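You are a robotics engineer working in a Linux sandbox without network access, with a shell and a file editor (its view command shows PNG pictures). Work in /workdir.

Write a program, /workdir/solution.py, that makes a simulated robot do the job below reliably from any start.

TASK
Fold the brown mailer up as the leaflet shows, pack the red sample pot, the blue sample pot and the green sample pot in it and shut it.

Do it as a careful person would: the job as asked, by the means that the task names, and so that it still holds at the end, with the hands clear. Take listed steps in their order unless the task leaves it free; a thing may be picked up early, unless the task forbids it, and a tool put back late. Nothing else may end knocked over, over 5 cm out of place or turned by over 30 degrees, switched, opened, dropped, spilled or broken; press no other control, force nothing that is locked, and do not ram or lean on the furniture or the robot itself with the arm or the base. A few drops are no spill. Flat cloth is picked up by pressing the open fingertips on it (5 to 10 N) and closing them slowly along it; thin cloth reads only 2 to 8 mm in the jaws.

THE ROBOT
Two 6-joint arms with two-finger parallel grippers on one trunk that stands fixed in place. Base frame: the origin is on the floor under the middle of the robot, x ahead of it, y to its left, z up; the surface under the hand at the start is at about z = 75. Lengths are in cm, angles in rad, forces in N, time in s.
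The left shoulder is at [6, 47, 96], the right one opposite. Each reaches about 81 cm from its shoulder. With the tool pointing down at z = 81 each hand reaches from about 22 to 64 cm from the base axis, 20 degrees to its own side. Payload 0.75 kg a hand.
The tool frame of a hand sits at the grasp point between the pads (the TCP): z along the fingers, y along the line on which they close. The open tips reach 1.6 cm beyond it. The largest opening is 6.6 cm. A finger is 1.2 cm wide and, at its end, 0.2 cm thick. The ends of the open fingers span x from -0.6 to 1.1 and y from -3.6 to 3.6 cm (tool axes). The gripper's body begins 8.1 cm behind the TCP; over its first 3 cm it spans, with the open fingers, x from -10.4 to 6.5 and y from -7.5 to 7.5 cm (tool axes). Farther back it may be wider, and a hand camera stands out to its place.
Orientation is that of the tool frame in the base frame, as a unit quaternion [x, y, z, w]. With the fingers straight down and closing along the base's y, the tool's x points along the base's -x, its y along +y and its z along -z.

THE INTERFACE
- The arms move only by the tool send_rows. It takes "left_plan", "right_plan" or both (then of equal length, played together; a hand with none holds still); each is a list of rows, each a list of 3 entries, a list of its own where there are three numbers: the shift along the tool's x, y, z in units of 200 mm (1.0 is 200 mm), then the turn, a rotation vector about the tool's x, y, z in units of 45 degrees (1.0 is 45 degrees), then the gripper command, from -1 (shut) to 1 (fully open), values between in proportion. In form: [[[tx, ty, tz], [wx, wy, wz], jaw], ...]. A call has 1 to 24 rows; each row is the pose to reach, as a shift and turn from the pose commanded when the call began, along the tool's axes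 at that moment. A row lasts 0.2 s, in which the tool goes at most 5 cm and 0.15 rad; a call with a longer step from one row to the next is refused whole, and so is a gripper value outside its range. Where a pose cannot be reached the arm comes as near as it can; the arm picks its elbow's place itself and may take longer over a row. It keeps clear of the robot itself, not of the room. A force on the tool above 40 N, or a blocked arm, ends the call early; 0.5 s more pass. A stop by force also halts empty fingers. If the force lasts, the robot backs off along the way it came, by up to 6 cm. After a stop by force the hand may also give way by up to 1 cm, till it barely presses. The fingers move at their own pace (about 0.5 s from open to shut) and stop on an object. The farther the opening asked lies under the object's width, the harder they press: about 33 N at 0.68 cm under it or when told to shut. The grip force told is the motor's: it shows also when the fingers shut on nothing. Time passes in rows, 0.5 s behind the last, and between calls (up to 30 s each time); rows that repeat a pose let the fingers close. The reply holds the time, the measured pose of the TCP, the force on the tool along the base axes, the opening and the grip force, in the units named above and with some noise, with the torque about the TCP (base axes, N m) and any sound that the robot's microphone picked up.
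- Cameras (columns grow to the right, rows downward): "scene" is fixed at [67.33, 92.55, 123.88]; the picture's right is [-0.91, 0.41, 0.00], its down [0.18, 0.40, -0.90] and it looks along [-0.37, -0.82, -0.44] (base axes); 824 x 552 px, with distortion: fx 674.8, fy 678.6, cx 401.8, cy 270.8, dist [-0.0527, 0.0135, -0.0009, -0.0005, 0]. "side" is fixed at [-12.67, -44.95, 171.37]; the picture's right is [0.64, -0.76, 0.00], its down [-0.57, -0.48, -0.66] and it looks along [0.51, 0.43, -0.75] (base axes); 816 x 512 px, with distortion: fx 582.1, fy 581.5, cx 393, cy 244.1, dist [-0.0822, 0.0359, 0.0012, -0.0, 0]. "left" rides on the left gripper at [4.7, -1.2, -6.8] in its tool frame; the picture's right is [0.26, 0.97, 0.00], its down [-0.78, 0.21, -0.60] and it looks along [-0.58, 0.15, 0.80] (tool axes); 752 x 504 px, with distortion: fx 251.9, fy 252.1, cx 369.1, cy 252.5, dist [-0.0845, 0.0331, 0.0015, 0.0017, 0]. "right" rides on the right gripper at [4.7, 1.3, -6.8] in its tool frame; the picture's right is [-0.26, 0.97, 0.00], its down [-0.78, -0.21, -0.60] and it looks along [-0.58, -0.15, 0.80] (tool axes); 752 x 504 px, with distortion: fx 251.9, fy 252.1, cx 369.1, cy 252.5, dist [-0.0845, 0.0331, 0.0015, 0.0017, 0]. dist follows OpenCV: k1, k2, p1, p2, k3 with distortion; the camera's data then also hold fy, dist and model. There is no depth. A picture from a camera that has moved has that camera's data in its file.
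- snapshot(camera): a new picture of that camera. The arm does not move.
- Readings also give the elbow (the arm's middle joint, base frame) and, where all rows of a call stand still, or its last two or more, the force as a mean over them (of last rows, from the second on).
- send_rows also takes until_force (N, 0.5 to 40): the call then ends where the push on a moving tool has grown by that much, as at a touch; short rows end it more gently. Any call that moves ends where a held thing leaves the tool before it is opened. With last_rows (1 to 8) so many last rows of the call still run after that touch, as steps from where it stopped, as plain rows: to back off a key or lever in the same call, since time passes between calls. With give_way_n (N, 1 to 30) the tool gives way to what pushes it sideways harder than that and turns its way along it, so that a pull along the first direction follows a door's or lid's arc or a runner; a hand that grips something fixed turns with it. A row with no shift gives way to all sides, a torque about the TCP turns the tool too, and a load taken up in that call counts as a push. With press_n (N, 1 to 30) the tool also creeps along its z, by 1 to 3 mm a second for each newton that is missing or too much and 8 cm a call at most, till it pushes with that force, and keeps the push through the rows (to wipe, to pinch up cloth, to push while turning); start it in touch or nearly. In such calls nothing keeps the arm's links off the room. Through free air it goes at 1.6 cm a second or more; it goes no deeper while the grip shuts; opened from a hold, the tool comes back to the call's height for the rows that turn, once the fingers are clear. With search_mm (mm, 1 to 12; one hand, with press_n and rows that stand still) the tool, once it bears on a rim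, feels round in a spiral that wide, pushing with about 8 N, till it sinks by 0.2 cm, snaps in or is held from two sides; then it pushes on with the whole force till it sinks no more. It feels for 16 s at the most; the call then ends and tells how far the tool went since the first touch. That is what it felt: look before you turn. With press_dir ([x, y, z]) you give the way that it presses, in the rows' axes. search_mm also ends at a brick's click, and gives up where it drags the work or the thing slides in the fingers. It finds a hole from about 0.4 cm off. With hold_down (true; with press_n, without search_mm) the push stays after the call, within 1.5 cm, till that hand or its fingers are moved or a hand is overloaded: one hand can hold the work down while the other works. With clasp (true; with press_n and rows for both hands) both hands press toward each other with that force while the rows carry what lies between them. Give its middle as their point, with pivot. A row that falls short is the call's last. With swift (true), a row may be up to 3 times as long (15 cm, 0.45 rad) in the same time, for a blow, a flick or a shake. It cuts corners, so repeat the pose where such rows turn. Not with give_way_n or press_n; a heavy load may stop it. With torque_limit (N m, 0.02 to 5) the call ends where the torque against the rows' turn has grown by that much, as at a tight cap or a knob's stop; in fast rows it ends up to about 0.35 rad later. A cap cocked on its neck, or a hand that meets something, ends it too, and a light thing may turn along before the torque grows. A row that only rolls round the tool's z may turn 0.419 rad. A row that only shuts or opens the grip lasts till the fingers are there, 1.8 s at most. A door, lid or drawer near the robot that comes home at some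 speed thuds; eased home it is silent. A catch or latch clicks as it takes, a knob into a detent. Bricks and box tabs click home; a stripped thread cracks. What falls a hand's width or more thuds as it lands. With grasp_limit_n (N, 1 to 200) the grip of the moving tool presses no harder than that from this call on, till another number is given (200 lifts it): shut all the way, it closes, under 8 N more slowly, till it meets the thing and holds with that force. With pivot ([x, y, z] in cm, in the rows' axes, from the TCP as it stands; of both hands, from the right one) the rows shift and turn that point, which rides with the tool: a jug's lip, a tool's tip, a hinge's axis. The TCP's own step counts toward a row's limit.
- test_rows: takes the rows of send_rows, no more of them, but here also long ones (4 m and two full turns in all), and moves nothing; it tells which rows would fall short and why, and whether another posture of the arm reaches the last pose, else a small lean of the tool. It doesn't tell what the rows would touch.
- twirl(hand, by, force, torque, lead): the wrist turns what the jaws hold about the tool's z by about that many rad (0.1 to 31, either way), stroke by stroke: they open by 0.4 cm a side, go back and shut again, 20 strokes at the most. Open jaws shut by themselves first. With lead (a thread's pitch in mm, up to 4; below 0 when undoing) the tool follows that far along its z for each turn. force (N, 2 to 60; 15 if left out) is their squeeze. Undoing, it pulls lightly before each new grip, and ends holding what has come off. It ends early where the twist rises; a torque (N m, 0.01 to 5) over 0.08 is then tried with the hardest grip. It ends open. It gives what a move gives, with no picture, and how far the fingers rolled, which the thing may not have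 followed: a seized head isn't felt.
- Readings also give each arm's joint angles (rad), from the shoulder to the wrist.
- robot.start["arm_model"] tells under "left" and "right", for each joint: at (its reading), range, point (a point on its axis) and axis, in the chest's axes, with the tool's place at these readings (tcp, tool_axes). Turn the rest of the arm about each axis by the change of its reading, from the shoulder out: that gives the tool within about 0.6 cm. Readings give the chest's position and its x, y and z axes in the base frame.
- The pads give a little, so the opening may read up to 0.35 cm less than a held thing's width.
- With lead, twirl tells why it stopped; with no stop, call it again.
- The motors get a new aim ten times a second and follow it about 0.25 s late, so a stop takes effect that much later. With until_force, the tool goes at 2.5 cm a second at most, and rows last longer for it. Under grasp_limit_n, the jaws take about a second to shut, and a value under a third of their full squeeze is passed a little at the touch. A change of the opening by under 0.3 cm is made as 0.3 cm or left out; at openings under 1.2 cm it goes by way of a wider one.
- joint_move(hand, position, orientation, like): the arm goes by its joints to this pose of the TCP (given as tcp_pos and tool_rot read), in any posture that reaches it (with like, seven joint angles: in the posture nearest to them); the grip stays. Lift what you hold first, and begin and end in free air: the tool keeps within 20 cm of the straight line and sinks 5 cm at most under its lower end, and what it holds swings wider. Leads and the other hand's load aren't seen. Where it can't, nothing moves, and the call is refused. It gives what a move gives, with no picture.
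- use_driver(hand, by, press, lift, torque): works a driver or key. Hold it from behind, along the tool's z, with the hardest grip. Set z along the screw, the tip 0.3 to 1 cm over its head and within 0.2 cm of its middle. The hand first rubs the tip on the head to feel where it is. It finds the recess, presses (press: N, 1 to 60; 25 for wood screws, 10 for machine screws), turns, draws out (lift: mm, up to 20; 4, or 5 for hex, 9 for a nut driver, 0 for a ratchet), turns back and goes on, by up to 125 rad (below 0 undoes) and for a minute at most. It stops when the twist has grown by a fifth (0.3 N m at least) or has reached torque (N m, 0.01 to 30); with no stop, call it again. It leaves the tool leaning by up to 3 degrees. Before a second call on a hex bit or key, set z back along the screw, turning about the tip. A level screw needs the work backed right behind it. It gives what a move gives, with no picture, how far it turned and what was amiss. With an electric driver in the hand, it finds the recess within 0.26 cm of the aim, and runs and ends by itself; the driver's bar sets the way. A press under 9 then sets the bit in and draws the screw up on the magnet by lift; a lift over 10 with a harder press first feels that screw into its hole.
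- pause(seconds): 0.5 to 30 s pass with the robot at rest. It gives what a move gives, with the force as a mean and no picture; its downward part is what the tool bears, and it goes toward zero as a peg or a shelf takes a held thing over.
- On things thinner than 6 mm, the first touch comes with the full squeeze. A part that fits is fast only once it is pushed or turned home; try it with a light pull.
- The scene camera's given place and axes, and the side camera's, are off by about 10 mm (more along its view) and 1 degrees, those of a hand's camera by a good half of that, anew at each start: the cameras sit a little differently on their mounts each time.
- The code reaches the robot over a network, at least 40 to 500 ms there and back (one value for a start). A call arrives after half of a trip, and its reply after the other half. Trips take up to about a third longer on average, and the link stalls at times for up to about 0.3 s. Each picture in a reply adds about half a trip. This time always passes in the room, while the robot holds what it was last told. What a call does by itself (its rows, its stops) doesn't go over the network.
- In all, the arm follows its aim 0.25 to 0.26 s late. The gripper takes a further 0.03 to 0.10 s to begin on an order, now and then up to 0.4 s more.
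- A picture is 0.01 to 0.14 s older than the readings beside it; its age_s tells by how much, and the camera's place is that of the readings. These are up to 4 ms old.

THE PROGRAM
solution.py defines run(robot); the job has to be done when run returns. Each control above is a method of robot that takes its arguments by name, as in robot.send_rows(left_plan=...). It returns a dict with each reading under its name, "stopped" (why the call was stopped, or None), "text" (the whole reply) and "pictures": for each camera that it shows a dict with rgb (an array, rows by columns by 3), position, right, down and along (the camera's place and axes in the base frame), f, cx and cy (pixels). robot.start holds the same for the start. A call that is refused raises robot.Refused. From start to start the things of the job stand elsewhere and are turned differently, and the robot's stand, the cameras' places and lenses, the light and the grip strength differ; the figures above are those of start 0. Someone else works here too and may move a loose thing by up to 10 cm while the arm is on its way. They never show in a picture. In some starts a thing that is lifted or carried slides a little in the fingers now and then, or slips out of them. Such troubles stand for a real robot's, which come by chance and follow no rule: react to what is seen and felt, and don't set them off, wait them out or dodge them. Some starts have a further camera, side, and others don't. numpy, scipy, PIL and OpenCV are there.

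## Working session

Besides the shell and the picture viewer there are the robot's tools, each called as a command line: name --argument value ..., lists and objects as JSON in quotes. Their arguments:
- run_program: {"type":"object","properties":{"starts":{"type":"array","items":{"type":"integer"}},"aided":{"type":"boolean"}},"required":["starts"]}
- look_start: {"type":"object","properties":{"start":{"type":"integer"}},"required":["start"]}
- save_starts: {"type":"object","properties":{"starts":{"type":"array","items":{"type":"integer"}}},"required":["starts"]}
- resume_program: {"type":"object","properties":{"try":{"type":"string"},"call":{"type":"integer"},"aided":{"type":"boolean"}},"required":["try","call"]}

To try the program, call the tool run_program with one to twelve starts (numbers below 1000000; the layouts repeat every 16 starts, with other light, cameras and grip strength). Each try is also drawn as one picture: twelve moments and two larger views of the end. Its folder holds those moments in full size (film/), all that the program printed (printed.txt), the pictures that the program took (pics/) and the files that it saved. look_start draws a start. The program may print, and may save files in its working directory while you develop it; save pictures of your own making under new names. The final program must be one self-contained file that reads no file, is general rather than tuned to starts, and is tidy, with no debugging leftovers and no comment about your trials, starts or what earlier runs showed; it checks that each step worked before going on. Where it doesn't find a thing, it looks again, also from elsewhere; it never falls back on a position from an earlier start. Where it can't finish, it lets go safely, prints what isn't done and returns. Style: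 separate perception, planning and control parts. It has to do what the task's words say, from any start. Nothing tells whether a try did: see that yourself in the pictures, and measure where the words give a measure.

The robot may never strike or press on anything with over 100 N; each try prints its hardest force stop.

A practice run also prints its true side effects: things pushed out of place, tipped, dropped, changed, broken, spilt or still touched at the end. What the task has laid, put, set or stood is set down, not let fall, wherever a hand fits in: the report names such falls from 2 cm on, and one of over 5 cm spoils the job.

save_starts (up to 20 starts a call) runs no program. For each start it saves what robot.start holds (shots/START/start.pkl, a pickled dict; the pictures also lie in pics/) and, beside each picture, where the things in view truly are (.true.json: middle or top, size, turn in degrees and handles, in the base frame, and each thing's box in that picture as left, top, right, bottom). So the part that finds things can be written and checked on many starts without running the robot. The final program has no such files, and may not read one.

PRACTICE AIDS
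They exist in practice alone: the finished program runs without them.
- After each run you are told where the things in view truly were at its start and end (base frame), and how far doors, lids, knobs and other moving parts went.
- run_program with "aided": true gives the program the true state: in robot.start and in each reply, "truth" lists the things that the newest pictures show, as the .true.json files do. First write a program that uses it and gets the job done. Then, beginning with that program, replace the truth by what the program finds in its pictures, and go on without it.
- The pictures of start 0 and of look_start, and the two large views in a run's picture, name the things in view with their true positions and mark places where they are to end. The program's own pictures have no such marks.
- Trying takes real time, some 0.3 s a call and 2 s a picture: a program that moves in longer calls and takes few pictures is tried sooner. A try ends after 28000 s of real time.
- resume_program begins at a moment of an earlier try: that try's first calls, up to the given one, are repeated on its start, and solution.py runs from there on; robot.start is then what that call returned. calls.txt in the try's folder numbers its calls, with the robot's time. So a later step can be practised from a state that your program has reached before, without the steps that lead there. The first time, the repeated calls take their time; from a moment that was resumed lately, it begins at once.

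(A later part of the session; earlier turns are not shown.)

```bash
cd /workdir && wc -l src/*.py && cat dev/ed.py
```

```text
   146 src/a_base.py
   243 src/b_model.py
   459 src/c_see.py
   686 src/d_plan.py
   259 src/e_move.py
   700 src/f_job.py
  2493 total
"""tiny edit helpers for the src files"""
import glob
def find(t):
    c=[(p,open(p).read()) for p in sorted(glob.glob('/workdir/src/*.py'))]; c=[(p,s) for p,s in c if t in s]
    assert len(c)==1 and c[0][1].count(t)==1,(t,[(p,s.count(t)) for p,s in c]); return c[0]
def rep(a,b):
    p,s=find(a); open(p,'w').write(s.replace(a,b))
def span(s,head):
    i=s.index(head); i=s.rfind('\n',0,i)+1; ind=len(s[i:])-len(s[i:].lstrip(' ')); j=s.index('\n',i)+1; end=j
    while j<len(s):
        k=s.find('\n',j); k=len(s) if k<0 else k+1; l=s[j:k]
        if l.strip():
            if len(l)-len(l.lstrip(' '))<=ind: break
            end=k
        j=k
    return i,end
def fn(head,new):
    """replaces the def that starts with head"""
    p,s=find(head); i,j=span(s,head); open(p,'w').write(s[:i]+new.strip('\n')+'\n'+s[j:])
def drop(head):
    p,s=find(head); i,j=span(s,head); open(p,'w').write(s[:i]+s[j:].lstrip('\n'))
def after(head,new):
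    p,s=find(head); i,j=span(s,head); gap='\n' if new.strip('\n').startswith(' ') else '\n\n'; open(p,'w').write(s[:j]+gap+new.strip('\n')+'\n'+s[j:])
def show(*heads):
    for head in heads: p,s=find(head); i,j=span(s,head); print(s[i:j])
```

```bash
cd /workdir && cat src/f_job.py
```

```text
# ======================================================================================
# The job
# ======================================================================================

class Job:
    PARKING = {"left": (27, 46, 99), "right": (27, -20, 101)}

    def __init__(self, robot):
        self.link = Link(robot)
        self.hands = self.link.hands
        self.left, self.right = self.hands.values()
        self.room, self.holder, self.held_at, self.shapes = Room(self.hands), None, None, [{}]

    @property
    def mailer(self):
        return self.room.mailer

    def hand_on(self, side):
        return self.hands[SIDE_NAMES[side]]

    def steps(self):
        steps = [("find the mailer", self.calibrate), ("find the pots", self.find_pots)]
        steps += [(f"raise the {wall} wall", partial(self.raise_wall, end)) for end, wall in END_NAMES.items()]
        for side in (-1, 1):
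            steps += [(f"fold the {ear_name(end, side)} in", partial(self.fold_ear, end, side)) for end in END_NAMES]
            steps += [(f"fold and lock the {SIDE_NAMES[side]} wall", partial(self.lock_side, side))]
        steps += [(f"pack the {colour} pot", partial(self.pack, colour)) for colour in COLOURS]
        return steps + [("fold the tuck flap and the wings", self.fold_flaps), ("shut the lid", self.shut)]

    def attempt(self, step, tries=4):
        """Does a step, and after a trouble clears the hands, looks anew and tries again."""
        for count in range(tries):
            try:
                if count and self.room.board is not None:
                    self.look(self.left)
                    self.find_pots()
                step()
                return True
            except Trouble as trouble:
                print(f"Trouble: {trouble}.")
                self.clear_hands()
        return False

    # ---- getting about

    def travel(self, hand, q, width=OPEN):
        if abs(hand.way.width - width) > 0.05:
            hand.change(width=width, rest=2)
        for posture in self.room.route(hand, q, width):
            for leg in straight_legs(hand.arm, hand.q, posture):
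                hand.jump(leg)

    def begin(self, hand, *paths):
        """Brings the hand to the start of the first of these paths for which there is room; gives that path."""
        others, best = hand.other().balls(), (None, -0.2, None)
        for ways in paths:
            q, margin = self.room.best_posture(hand, ways, others)
            if margin > best[1]:
                best = (q, margin + 0.3, ways)
            if margin > 0.6:
                break
        q, _, ways = best
        if q is None:
            raise Trouble(f"the {hand.name} arm has no room for its path")
        self.travel(hand, q, ways[0].width)
        hand.trim()
        return ways

    def reach(self, hand, *paths):
        """Brings the hand exactly to the second way of one of these paths; gives the rest of that path."""
        ways = self.begin(hand, *paths)
        hand.follow(ways[1:2], step=1.0)
        hand.settle()
        return ways[2:]

    def park(self, hand):
        q = hand.posture(pose(leaning(0, 0), self.PARKING[hand.name]), np.array([0, 0, 2, 0, 1, 0]))
        if np.abs(q - hand.q).max() > 0.05:
            self.travel(hand, q)

    def let_go(self, hand, distance=6.0):
        """Eases off, opens the fingers and draws them straight back."""
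        hand.follow([Way(hand.tip(), hand.way.width)])
        hand.change(width=max(min(hand.width() + 3.3, OPEN), hand.way.width), rest=3)
        if hand is self.holder:
            self.holder = None
        hand.draw_back(distance)

    def clear_hands(self):
        """Sets the mailer down, lets go of it and takes both hands away, as far as that can be done."""
        if self.mailer is None:
            return
        for hand in sorted(self.hands.values(), key=lambda hand: hand is self.holder):
            if hand is self.holder:
                with suppress(Trouble):
                    self.carry(self.room.resting_place(self.mailer.place))
            if self.room.free_gap(hand, hand.width())(hand.joints()) < 1.5:
                try:
                    self.let_go(hand)
                except Trouble:
                    with suppress(Trouble):
                        hand.shift(6 * UP)
        self.holder, self.room.mailer = None, self.mailer.placed(set_down(self.mailer.place))
        for hand in self.hands.values():
            with suppress(Trouble):
                self.park(hand)

    # ---- finding things

    def view(self, hand):
        view = self.link.view(hand.name)
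        view.camera = hand.tip() @ hand.mount
        return view.hide(self.room.blinds(hand, hand.balls()))

    def view_from(self, hand, points, azimuths, leans, distances, attempt=0):
        """A picture of the points from the nearest fit viewpoint, or from a later one on a new attempt."""
        options = self.room.viewpoints(hand, points, azimuths, leans, distances, 32)
        if not options:
            raise Trouble(f"the {hand.name} hand finds no viewpoint")
        options.sort(key=lambda option: np.abs(option[1] - hand.q).sum() - 15 * option[0])
        self.travel(hand, options[min(8 * attempt, len(options) - 1)][1])
        self.link.wait(0.5)
        return self.view(hand)

    def find_blank(self):
        """Finds the flat blank roughly, in any camera."""
        for camera in ("scene", *HANDS, "scene"):
            view = self.link.view(camera).hide(np.vstack([hand.balls()[FINGER_BALLS:] for hand in self.hands.values()
                                                          if hand.name != camera]))
            guess = search_mailer(view, Mailer(on_table(38, 15, 0)), span=28, turn=180, step=2.0)
            fit = fit_mailer([view], guess, camera_slack=sigmas_of(1, 2))
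            if fit.match > 0.85 and fit.edges > 80:
                self.room.mailer = fit.mailer
                return
        raise Trouble("the mailer is not in sight")

    def calibrate(self):
        """Finds the cameras' mounts and the joints' offsets, with the flat blank as a target."""
        self.find_blank()
        for hand in self.hands.values():
            mount = find_mount(self.view(hand), hand.mount, hand.width())
            self.park(hand)
            mount = find_mount(self.view(hand), hand.mount, hand.width()) if mount is None else mount
            if mount is None:
                raise Trouble(f"the {hand.name} camera does not show its fingers")
            hand.mount = mount
        shots = [shot for hand in (self.right, self.left) for shot in self.shoot_blank(hand)]
        offsets, place, misfits = fit_offsets({n: h.arm for n, h in self.hands.items()}, shots, self.mailer.place)
        if misfits.max() > 2.5:
            raise Trouble("the pictures of the blank do not agree")
        for name, hand in self.hands.items():
            hand.calibrate(offsets[name])
        self.room.mailer = Mailer(place)
        corner = at_height(66 * np.transpose(cos_sin(np.arange(30, 61, 3))), TAPS_HEIGHT)
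        self.room.cooler = find_cooler(self.view_from(self.left, corner, (-15, 35), (50, 70), (28, 34)))

    def shoot_blank(self, hand):
        target, shots = self.mailer.point(4, 0, 0), []
        azimuths = (-150, 50) if hand is self.left else (0, 130)
        options = self.room.viewpoints(hand, self.mailer.points()[::20], azimuths, (0, 50), (26, 34), 80)
        for q in telling_postures(hand, [q for _, q in options], target, 9):
            self.travel(hand, q)
            self.link.wait(0.5)
            camera = locate_camera(self.view(hand), self.mailer)
            if camera is not None:
                shots.append((hand.name, hand.readings(), camera @ inverse(hand.mount)))
            if len(shots) == 5:
                self.park(hand)
                return shots
        raise Trouble(f"the {hand.name} camera does not see the blank well")

    def spot_pot(self, view, colour, near, half):
        """Notes where a pot stands, if the picture shows it."""
        found = find_pot(view, colour, near, near[2], half)
        found = None if found is None else find_pot(view, colour, found, self.room.pot_top(found)[2], 4)
        if found is not None:
            self.room.pots[colour] = found
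        return found is not None

    def find_pots(self):
        """Finds the pots that are not yet packed and the board that they stand on."""
        wanted = [colour for colour in COLOURS if not self.room.packed(colour)]
        if not wanted:
            return
        known = [self.room.pots[colour] for colour in wanted if colour in self.room.pots]
        target = np.mean(known, 0) if known else np.array([37.0, -12.0, TABLE + BOARD + POT_HEIGHT])
        around, missing = at_height(14 * np.transpose(cos_sin(np.arange(0, 360, 15))), 0), set(wanted)
        for attempt in range(5):
            view = self.view_from(self.right, target + around, (-30, 110), (0, 15), (26, 34), attempt)
            seen = [colour for colour in wanted if self.spot_pot(view, colour, target, 28)]
            missing -= set(seen)
            if seen:
                target = np.mean([self.room.pots[colour] for colour in seen], 0)
                board = find_board(view, [self.room.pots[colour] for colour in seen])
                self.room.board = self.room.board if board is None else board
            if not missing and self.room.board is not None:
                for colour in seen:
                    self.spot_pot(view, colour, self.room.pots[colour], 4)
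                return self.park(self.right)
        raise Trouble("the pots are not all in sight")

    def expect(self, *shapes):
        """Notes the shapes that the next look may find, the likeliest first."""
        self.shapes = list(shapes)

    def look(self, hand, azimuths=(-150, -30), leans=(10, 40)):
        """Measures where the mailer stands and how far the creases in question are folded."""
        self.room.mailer, turn = self.mailer.folded(self.shapes[0]), heading_of(self.mailer.place)
        hinges = {name: 4 for name, angle in self.mailer.angles.items() if 15 < angle < 80 or name in END_NAMES.values()}
        hinges |= {name: 15 for shape in self.shapes for name in shape}
        telling = [self.mailer.points([name])[::5] for name in self.shapes[0]]
        points = np.vstack([self.mailer.points()[::20], *telling])
        for attempt in range(4):
            view = self.view_from(hand, points, np.add(azimuths, turn), leans, (27, 34), attempt)
            fit = recognise(view, [self.mailer.folded(shape) for shape in self.shapes], hinges,
                            HELD if self.holder else STANDING)
            if fit.match > 0.95 and fit.edges > 50:
                self.room.mailer, self.shapes = fit.mailer, [{}]
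                return
        raise Trouble("the mailer does not look as it should")

    def look_from(self, side):
        self.look(self.hand_on(side), (-70 * side, -20 * side), (25, 55))

    # ---- the front and back walls

    def drag(self, goal):
        """Slides the flat blank toward a place under the left hand's open fingertips."""
        hand, places = self.left, self.room.drag_leg(goal)
        path = self.room.drag_path(hand, places)
        self.begin(hand, [Way(shifted(path[0], 4 * UP)), *map(Way, path)])
        hand.shift(-3 * UP)
        hand.touch_down(1.0, 2)
        sunk = UP * (hand.way.pose[2, 3] - path[0][2, 3])
        self.room.mailer = self.mailer.placed(places[-1])
        hand.rub([hand.way] * 4 + dragging([shifted(T, sunk) for T in path]), 6)
        hand.rub(subdivide(hand.way, [Way(shifted(hand.way.pose, hand.error() * [1, 1, 0]))], 0.5, 1), 6)
        hand.let_up()

    def tow(self, goal):
        """Slides the mailer to a place by its upright lid."""
        hand, places = self.left, self.room.slide_route(goal)
        holds = [lid_hold(1, lean) for lean in (75, 65, 85, 45)]
        ways = self.reach(hand, *([*placed(self.upright_lid(), hold), *(Way(place @ hold[-1].pose, 0.0) for place in places),
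                                   *placed(goal, hold[:1])] for hold in holds))
        if hand.grip() < 0.1:
            raise Trouble("the fingers missed the lid")
        self.room.mailer = self.mailer.placed(goal).folded({"back": 88})
        hand.follow([Way(shifted(way.pose, 0.3 * UP), 0.0) for way in ways[:-1]], step=0.8, turn=0.04)
        hand.settle(0.2)
        hand.shift(-0.3 * UP)
        self.let_go(hand, 8.5)

    def slide(self, liked, work):
        """Slides the mailer till it lies where the work has room; gives the hold for that work."""
        for count in range(12):
            goal, hold = self.room.choose_place(liked, self.mailer.angles, work, staying=0.3 + 0.12 * count)
            if max(apart(goal, self.mailer.place)) < 0.05:
                return hold
            (self.tow if self.mailer.angles["back"] > 60 else self.drag)(goal)
            self.look(self.left)
        raise Trouble("the mailer does not slide to its place")

    def pin(self, hold):
        ways = self.begin(self.right, placed(self.mailer.place, hold))
        self.right.follow([Way(shifted(ways[-1].pose, UP))])
        self.right.touch_down(1.0, 20)

    def lift_ear(self, end):
        """Lifts a flat left ear by its edge and holds it till it stays half up."""
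        hand, outward, ear = self.left, self.mailer.direction(0, 1, 0), ear_name(end, 1)
        arc = placed(self.mailer.place, [ear_lift(end, angle) for angle in range(0, 96, 5)])
        start = shifted(arc[0].pose, 0.8 * outward)
        self.begin(hand, [Way(shifted(start, 4 * UP)), *arc])
        self.expect({ear: 50}, {ear: 25}, {ear: 0})
        hand.follow([Way(shifted(start, UP))])
        hand.touch_down(1.0, 0.5)
        hand.shift(-0.9 * outward, step=0.1, push=arc[0].push - 0.3 * UP)
        met = hand.tip()[:3, 3] - arc[0].pose[:3, 3]
        arc = [way._replace(pose=shifted(way.pose, met)) for way in arc]
        hand.follow(arc, step=0.4)
        self.link.wait(6)
        hand.follow(eased(arc[15:9:-1]))
        hand.shift(2 * outward)
        hand.shift(6 * UP)
        self.look(hand)

    def swing_wall(self, end):
        hand, wall, ear, twin = self.left, END_NAMES[end], ear_name(end, 1), ear_name(end, -1)
        angles, swing = self.mailer.angles, wall_swing(end, self.mailer.angles[wall])
        paths = [[*(ear_grasp(end, angles[wall], angles[ear] + off, out, 3) for out in (5, 0)), *swing, *wall_return(end)]
                 for off in (0, -6, 6, -11, 11)]
        ways = self.reach(hand, *(placed(self.mailer.place, path) for path in (*paths, *map(rolled_over, paths))))
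        self.expect({wall: 86, ear: 6, twin: -15}, *({wall: a, ear: e, twin: 0} for a in (0, 30, 60) for e in (10, 45)))
        if hand.grip() < 0.12:
            raise Trouble(f"the fingers missed the {ear}")
        hand.follow(ways[:len(swing)], step=1.0, turn=0.08)
        self.link.wait(25)
        hand.follow(ways[len(swing):-2], step=1.0)
        self.link.wait(3)
< truncated lines 301-389 >
...ker)
        self.take_hold(hand, hold, goal)
        self.carry(goal)
        self.room.mailer = self.mailer.folded(bent)
        self.check_hold(side)

    def check_hold(self, side):
        """Looks at the held mailer from this side, and puts it right where it has slid in the fingers.

        That its back hangs a little lower than its front does no harm."""
        def astray():
            return np.abs(difference(self.mailer.place, self.held_at) / [1.2, 1.2, 1.0, 0.06, 0.15, 0.07]).max()
        self.look_from(side)
        if astray() > 1:
            self.carry(self.held_at)
            self.look_from(side)
        if astray() > 2:
            raise Trouble("the mailer does not follow the hand that holds it")

    # ---- the side walls

    def tip_up(self, side):
        """Raises this side of the mailer off the table, so that the hand there gets at its ears and under its strip."""
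        if self.holder is self.hand_on(-side) and self.mailer.direction(0, side, 0)[2] > 0.12:
            return
        shape, (tilt, bent) = self.mailer.angles, tipping(side, self.mailer.angles)
        paths = [ear_fold(end, side, shape[wall]) for end, wall in END_NAMES.items()]
        work = Work(self.hand_on(-side), balanced_holds(-side), self.hand_on(side), [*paths, strip_raise(side)])
        place, hold = self.room.choose_place((37, 17, 0), shape | bent, work, tilt)
        self.hold_at(side, hold, place, bent)

    def pinch_flap(self, hand, ways, width):
        """Pushes a flap over and pinches it toward its panel."""
        hand.insist([*ways, *[Way(ways[-1].pose, width)] * 2], hand.other(), 4)

    @staticmethod
    def leave_flap(hand, ways):
        """Opens the fingers and follows the flap back till it stands free."""
        widest = int(np.argmax([way.width for way in ways]))
        hand.follow(eased(ways[-1:]), rest=2)
        hand.follow(eased(ways[-2:widest - 1:-1]), step=0.5)
        hand.draw_back(5)

    def push_ear(self, end, side):
        """The back wall is kept leaning out a little, so that its ear does not rub on the base."""
        hand, wall, ear = self.hand_on(side), END_NAMES[end], ear_name(end, side)
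        angle = min(self.mailer.angles[wall], 84 if end > 0 else 90)
        ways = self.reach(hand, *(placed(self.mailer.place, ear_fold(end, side, angle, lean)) for lean in (64, 60, 56)))
        self.room.mailer = self.mailer.folded({wall: 88})
        self.expect({ear: 92}, {ear: 60}, {ear: 25})
        self.pinch_flap(hand, ways, 1.2)
        self.link.wait(8)
        self.leave_flap(hand, ways)
        self.check_hold(side)

    def fold_ear(self, end, side):
        ear = ear_name(end, side)
        for _ in range(3):
            if self.mailer.angles[ear] < 80:
                self.tip_up(side)
                self.push_ear(end, side)
        if self.mailer.angles[ear] < 70:
            raise Trouble(f"the {ear} does not stay folded")

    def raise_strip(self, side):
        hand = self.hand_on(side)
        self.tip_up(side)
        ways = self.reach(hand, *(placed(self.mailer.place, strip_raise(side, lean)) for lean in (70, 66, 74)))
        self.expect(*(strip_shape(side, *angles) for angles in ((53, 80), (25, 35), (0, 0))))
        hand.follow(ways, step=1.0)
        self.link.wait(10)
        hand.follow(eased(ways[-2:2:-1]), step=1.0)
        hand.shift(self.mailer.direction(0, 4 * side, 1))
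        self.look_from(side)

    def lower_side(self, side):
        """Sets this side down on the table; the right wall leans toward its hand, which is at the end of its reach."""
        shape, paths = self.mailer.angles | lying_flat(self.mailer.angles), [strip_grasp(side)]
        if not self.mailer.stands(side):
            paths.append(strip_roll(side, *self.mailer.strip(side), tilt=20))
        work = Work(self.hand_on(-side), aside_holds(-side), self.hand_on(side), paths)
        tilt = turn_about(np.array([0, -STRIP_HINGE, 0]), [1, 0, 0], 9 if side < 0 else 0)
        place, hold = self.room.choose_place((35, 16, 10) if side < 0 else (38, 16, 0), shape, work, tilt)
        self.hold_at(side, hold, place, {})

    def right_back_wall(self):
        """A back wall that leans outward lifts its ear into the way of the side wall."""
        ways = self.reach(self.right, placed(self.mailer.place, wall_righting(self.mailer.angles["back"])))
        self.right.follow(ways, step=0.6)
        self.room.mailer = self.mailer.folded({"back": 88})

    def latched(self):
        """Whether both tabs of the wall in hand have been heard to click home."""
        return self.link.clicks >= 2

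    def roll_strip(self, side):
        """Rolls the raised strip over, and waits for its creases to yield before the tabs meet the base."""
        hand, strip = self.hand_on(side), self.mailer.strip(side)
        ways = self.reach(hand, *(placed(self.mailer.place, strip_roll(side, *strip, tilt)) for tilt in (27, 20, 35)))
        self.expect(*(strip_shape(side, *angles) for angles in ((90, 270), (52, 158), (53, 84))))
        hand.insist(ways[:-2], self.holder, 4)
        self.link.wait(8)
        hand.insist(ways[-2:], self.holder, 4)

    def grasp_strip(self, side):
        hand = self.hand_on(side)
        hand.follow(self.reach(hand, placed(self.mailer.place, strip_grasp(side))), step=0.8)
        self.expect(*(strip_shape(side, *angles) for angles in ((90, 270), (52, 158))))

    def seat_tabs(self, hand):
        """Pinches the inner wall against the outer one, then draws it down till its tabs click into their slots.

        Where the wall jams on the base, the fingers take it anew lower down."""
        def height():
            return apply(inverse(self.mailer.place), hand.tip()[:3, 3])[2]
        hand.follow([Way(hand.tip(), 0.0, 2 * UP)], rest=5)
        for _ in range(3):
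            if hand.width() > PINCHED:
                hand.follow([Way(hand.tip(), hand.width() + 1.3)], rest=2)
                hand.shift(-np.clip(height() - 1.5, 0, 0.8) * UP, step=0.3, push=-4 * UP)
                hand.change(width=0.0, rest=2)
                hand.follow([Way(hand.tip(), 0.0, 2 * UP)], rest=4)
        try:
            hand.squeeze(10)
            for force in (8, 12, 16, 16):
                if not self.latched() and height() > 0.8 and hand.width() < PINCHED + 0.05:
                    hand.follow([Way(hand.tip(), 0.0, -force * UP)], rest=6)
            hand.follow([Way(hand.tip(), 0.0, -3 * UP)])
        finally:
            hand.squeeze(200, 3.0)
        self.let_go(hand)

    def lock_side(self, side):
        """Folds the outer wall up and rolls the inner wall over the ears into its slots."""
        for _ in range(4):
            if self.latched():
                break
            if self.mailer.strip(side)[0] < 35:
                self.raise_strip(side)
                continue
            self.lower_side(side)
            if self.mailer.stands(side):
                self.grasp_strip(side)
            else:
                if side < 0 and self.mailer.angles["back"] < 84:
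                    self.right_back_wall()
                self.roll_strip(side)
            self.seat_tabs(self.hand_on(side))
            self.look_from(side)
        if not self.latched():
            raise Trouble(f"the tabs of the {SIDE_NAMES[side]} wall do not click home")
        self.room.mailer, self.link.clicks = self.mailer.folded(strip_shape(side, 90, 270)), 0

    # ---- the pots

    def make_room(self):
        """Leaves the tray standing free where the hands have room to pack and shut it."""
        unheld = [setting_down(pot_release(colour)) for colour in COLOURS]
        work = Work(self.right, [wing_fold(-1) + lid_hold(-1, 72, 3.1)[-1:]], self.left, [tuck_roll(), wing_fold(1)],
                    [*unheld, shutting(tray_shape() | {"tuck": 72})])
        liked = (37, max(17, self.room.board[:, 1].max() + 17), 5)
        place, _ = self.room.without(*COLOURS).choose_place(liked, self.mailer.angles, work,
                                                            staying=0.3 if self.holder else 0.9)
        if self.holder or max(apart(place, self.mailer.place)) > 0.03:
            inside = {colour: apply(inverse(self.mailer.place), self.room.pots.pop(colour))
                      for colour in COLOURS if self.room.packed(colour)}
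            if self.holder:
                self.put_down(place)
            if max(apart(place, self.mailer.place)) > 0.03:
                self.move_to(place)
            self.park(self.right)
            self.look(self.left)
            self.room.pots |= {colour: self.mailer.point(*pot) for colour, pot in inside.items()}

    def take_pot(self, hand, colour, ways):
        """Looks at the pot from just above it and takes it; False if it stands elsewhere by now."""
        planned = self.room.pots[colour]
        self.travel(hand, self.room.without(colour).best_posture(hand, ways)[0], POT_OPENING)
        hand.trim()
        hand.settle()
        if not self.spot_pot(self.view(hand), colour, planned, 14):
            raise Trouble(f"the {colour} pot is not where it was")
        moved = self.room.pots[colour] - planned
        if np.linalg.norm(moved) > 1.2:
            return False
        hand.follow([Way(shifted(way.pose, moved), way.width) for way in ways[:2]], step=1.0)
        hand.settle()
        if not 3.2 < hand.grip() < 4.2:
            raise Trouble(f"the fingers missed the {colour} pot")
        return True

    def put_pot(self, hand, colour, ways, rise):
        """Carries the held pot over and sets it down; where that fails, puts it back."""
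        release, trail = ways[-1].pose, [hand.way.pose, pose(ways[2].pose[:3, :3], hand.way.pose[:3, 3] + rise * UP)]
        del self.room.pots[colour]
        try:
            hand.follow([Way(trail[-1], 0.0)], step=1.0)
            route = self.room.pot_route(hand, release)
            hand.follow([Way(T, 0.0) for T in route], step=1.6, turn=0.08)
            trail += route
            if hand.width() < 3.2:
                raise Trouble(f"the {colour} pot slipped out of the fingers")
            hand.settle()
            if hand is self.left and not self.mailer_stays(hand):
                raise Trouble("the mailer has been moved")
            hand.follow([Way(shifted(release, UP), 0.0)], step=1.0)
            hand.settle()
        except Trouble:
            hand.follow([Way(T, 0.0) for T in trail[::-1]], step=1.2, turn=0.08)
            raise
        else:
            hand.shift(-1.15 * UP, step=0.25)
        finally:
            self.room.pots[colour] = self.room.pot_top(hand.tip()[:3, 3])
            hand.change(width=POT_LOOSE, rest=3)
            hand.shift(7 * UP, step=1.0)

    def mailer_stays(self, hand):
        """Whether the mailer, seen past a held pot, is still where it was."""
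        fit = fit_mailer([self.view(hand).hide(np.array([[*hand.tip()[:3, 3], 3.0]]))], self.mailer)
        return fit.match > 0.85 and apart(fit.mailer.place, self.mailer.place)[0] < 0.8

    def pack(self, colour):
        """The left hand packs the pot; one that it cannot reach is first set nearer by the right hand."""
        self.make_room()
        for _ in range(5):
            if self.room.packed(colour):
                return
            hand, ways = self.room.choose_transfer(colour)
            self.park(hand.other())
            if self.take_pot(hand, colour, ways):
                self.put_pot(hand, colour, ways, 8.0 if hand is self.left else 1.8)
                if not self.spot_pot(self.view(hand), colour, self.room.pots[colour], 8):
                    raise Trouble(f"the {colour} pot is not where it was set down")
        raise Trouble(f"the {colour} pot does not get into the mailer")

    # ---- the lid

    def upright_lid(self):
        return self.mailer.carrying("lid", {"back": 90, "lid": 0})

    def roll_tuck(self):
        hand = self.left
        ways = self.reach(hand, *(placed(self.upright_lid(), tuck_roll(lean)) for lean in (84, 76, 92)))
        if hand.grip() < 0.1:
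            raise Trouble("the fingers missed the tuck flap")
        hand.follow(ways[:-4], step=1.0)
        self.link.wait(10)
        hand.follow(ways[-4:-1], step=1.0)
        self.let_go(hand, 4)
        self.room.mailer = self.mailer.folded({"tuck": 72})

    def fold_wing(self, side):
        """Pinches a wing against the lid and presses the mailer down by it; gives the way back."""
        hand = self.hand_on(side)
        ways = self.reach(hand, *(placed(self.upright_lid(), wing_fold(side, lean)) for lean in (72, 64, 80)))
        self.room.mailer = self.mailer.folded({part_name(side, "wing"): 100})
        self.pinch_flap(hand, ways, 0.9)
        if hand.grip() < 0.1:
            raise Trouble(f"the {part_name(side, 'wing')} is not between the fingers")
        hand.change(push=-8 * UP)
        return ways

    def fold_flaps(self):
        """Folds the tuck flap and the wings; one hand always holds the lid for the other."""
        self.make_room()
        self.expect({"lid": 0})
        self.look(self.left)
        wings, angles = [part_name(side, "wing") for side in SIDE_NAMES], self.mailer.angles
        self.expect(*({"lid": 0, "tuck": tuck, wings[0]: left, wings[1]: right}
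                      for tuck in (72, 0) for left in (100, 0) for right in (100, 0)))
        if angles[wings[1]] > 30:
            self.fold_wing(-1)
        else:
            self.reach(self.right, *(placed(self.upright_lid(), lid_hold(-1, lean, 3.1)) for lean in (75, 65, 85)))
            if self.right.grip() < 0.1:
                raise Trouble("the fingers missed the lid")
            self.right.change(push=-8 * UP)
        if angles["tuck"] < 55:
            self.roll_tuck()
        left_way = self.fold_wing(1)
        self.let_go(self.right, 10.5)
        right_way = self.fold_wing(-1)
        self.link.wait(10)
        self.leave_flap(self.left, left_way)
        self.leave_flap(self.right, right_way)
        self.park(self.right)
        self.look_from(1)
        if self.mailer.angles["tuck"] < 55 or min(self.mailer.angles[wing] for wing in wings) < 80:
            raise Trouble("the lid's flaps do not stay folded")

    def shut(self):
        hand, angles = self.left, self.mailer.angles
        ways = self.reach(hand, placed(self.mailer.place, shutting(angles)))
        self.expect(*({"back": 90, "lid": lid, "tuck": tuck} for lid, tuck in ((90, 90), (70, 95), (45, 72), (20, 72))))
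        hand.follow(ways, step=0.5, turn=0.06)
        self.link.wait(25)
        hand.let_up()
        self.look(hand, (-110, -50), (60, 72))
        if self.mailer.angles["lid"] < 83:
            raise Trouble("the lid does not stay shut")
        self.park(hand)


def run(robot):
    job = Job(robot)
    steps = job.steps()
    for index, (_, step) in enumerate(steps):
        if not job.attempt(step):
            print("Not done: " + "; ".join(name for name, _ in steps[index:]) + ".")
            return
    print("The mailer is folded, packed and shut.")
```

```bash
cd /workdir && sed -n 298,392p src/f_job.py
```

```text
        self.link.wait(25)
        hand.follow(ways[len(swing):-2], step=1.0)
        self.link.wait(3)
        hand.follow(ways[-2:-1])
        hand.change(width=4, rest=3)
        hand.follow(ways[-1:])

    def wall_work(self, end):
        """Where the blank is liked to lie for raising a wall, and the work to be done there.

        The pinning hand keeps clear of the lid's wing; a cooler close by calls for a nearer place and other grips."""
        swing = [ear_grasp(end, 0, 50, out=4.5, width=3), ear_grasp(end, 0, 50), *wall_swing(end, 0), *wall_return(end)]
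        liked, holds, lean = (37, 18, 0) if end > 0 else (43, 19, -10), [strip_hold(19.5, 24), strip_hold(20.5, 32)], 75
        if self.room.cooler is not None:
            liked, swing, lean = (31, 19, -5) if end > 0 else (40, 11, -30), rolled_over(swing), 45
            holds += [strip_hold(16.5, 26)] if end < 0 else []
        return liked, Work(self.right, holds, self.left, [swing, [ear_lift(end, angle) for angle in (0, 45, 95)]],
                           [lid_hold(1, lean)] if self.mailer.angles["back"] > 60 else [])

    def raise_wall(self, end):
        """Folds the front or back wall up by its left ear, while the right hand pins the blank down."""
        wall, ear = END_NAMES[end], ear_name(end, 1)
        if self.mailer.angles[wall] < 70:
            self.pin(self.slide(*self.wall_work(end)))
            self.look(self.left)
            for _ in range(3):
                if self.mailer.angles[ear] + self.mailer.angles[wall] < 35:
                    self.lift_ear(end)
            if self.mailer.angles[ear] + self.mailer.angles[wall] < 35:
                raise Trouble(f"the {ear} does not come up")
            self.swing_wall(end)
            self.right.let_up()
            self.park(self.right)
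            self.look(self.left)
        if self.mailer.angles[wall] < 70:
            raise Trouble(f"the {wall} wall does not stay up")

    # ---- holding and carrying the mailer by its front wall

    def take_hold(self, hand, hold, goal):
        """Takes the front wall between the fingers, in a posture that serves at the goal too."""
        self.reach(hand, [*placed(self.mailer.place, hold), Way(goal @ hold[-1].pose, 0.0)])
        if not 0.1 < hand.grip() < 0.7:
            raise Trouble("the fingers missed the front wall")
        self.holder = hand

    def carrying(self, goal):
        """The holder's path with the mailer to a place, just clear of the table."""
        grip = inverse(self.mailer.place) @ self.holder.way.pose
        grip[:3, :3] = fingers_along(grip[:3, 2] * [0, 1, 1], grip[:3, 1] * [1, 0, 0])
        return [Way(shifted(place, 0.7 * UP) @ grip, 0.0) for place in (self.mailer.place, *self.room.slide_route(goal), goal)]

    def carry(self, goal):
        hand = self.holder
        hand.follow(self.carrying(goal), step=1.2, turn=0.06)
        hand.settle(0.2)
        hand.shift(-0.8 * UP, step=0.3)
        if goal[2, 3] > TABLE + 0.5:
            hand.settle(0.35)
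        self.room.mailer, self.held_at = self.mailer.placed(goal), goal
        if hand.width() < 0.1:
            self.holder = None
            raise Trouble("the mailer slipped out of the fingers")

    def put_down(self, spot):
        """Sets the held mailer down at a spot or, where its hand cannot get there, close to where it is."""
        hand = self.holder
        reachable = self.room.margin(hand, self.carrying(spot), hand.q, None) > -0.2
        self.carry(spot if reachable else self.room.resting_place(self.mailer.place))
        self.let_go(hand)
        self.room.mailer = self.mailer.folded(lying_flat(self.mailer.angles))

    def move_to(self, spot):
        """Brings the standing mailer to a spot on the table, with a hand and a hold that have room at both places."""
        def margin(option):
            hand, hold = option
            path = [*placed(self.mailer.place, hold), Way(spot @ hold[-1].pose, 0.0)]
            return min(self.room.best_posture(hand, path)[1], card_gap(hold, self.mailer.angles), 0.6)
        hand, hold = max(((self.hand_on(side), hold) for side in SIDE_NAMES
                          for hold in balanced_holds(side) + aside_holds(side)), key=margin)
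        self.park(hand.other())
        self.take_hold(hand, hold, spot)
        self.put_down(spot)

    def hold_at(self, side, hold, goal, bent):
        """Has the other hand hold the mailer at a place for work on this side."""
        hand, worker = self.hand_on(-side), self.hand_on(side)
        if self.holder:
            self.put_down(self.room.resting_place(goal))
        if self.room.best_posture(hand, placed(self.mailer.place, hold))[1] < 0.3:
            self.move_to(self.room.resting_place(goal))
        self.park(worker)
        self.take_hold(hand, hold, goal)
        self.carry(goal)
        self.room.mailer = self.mailer.folded(bent)
```

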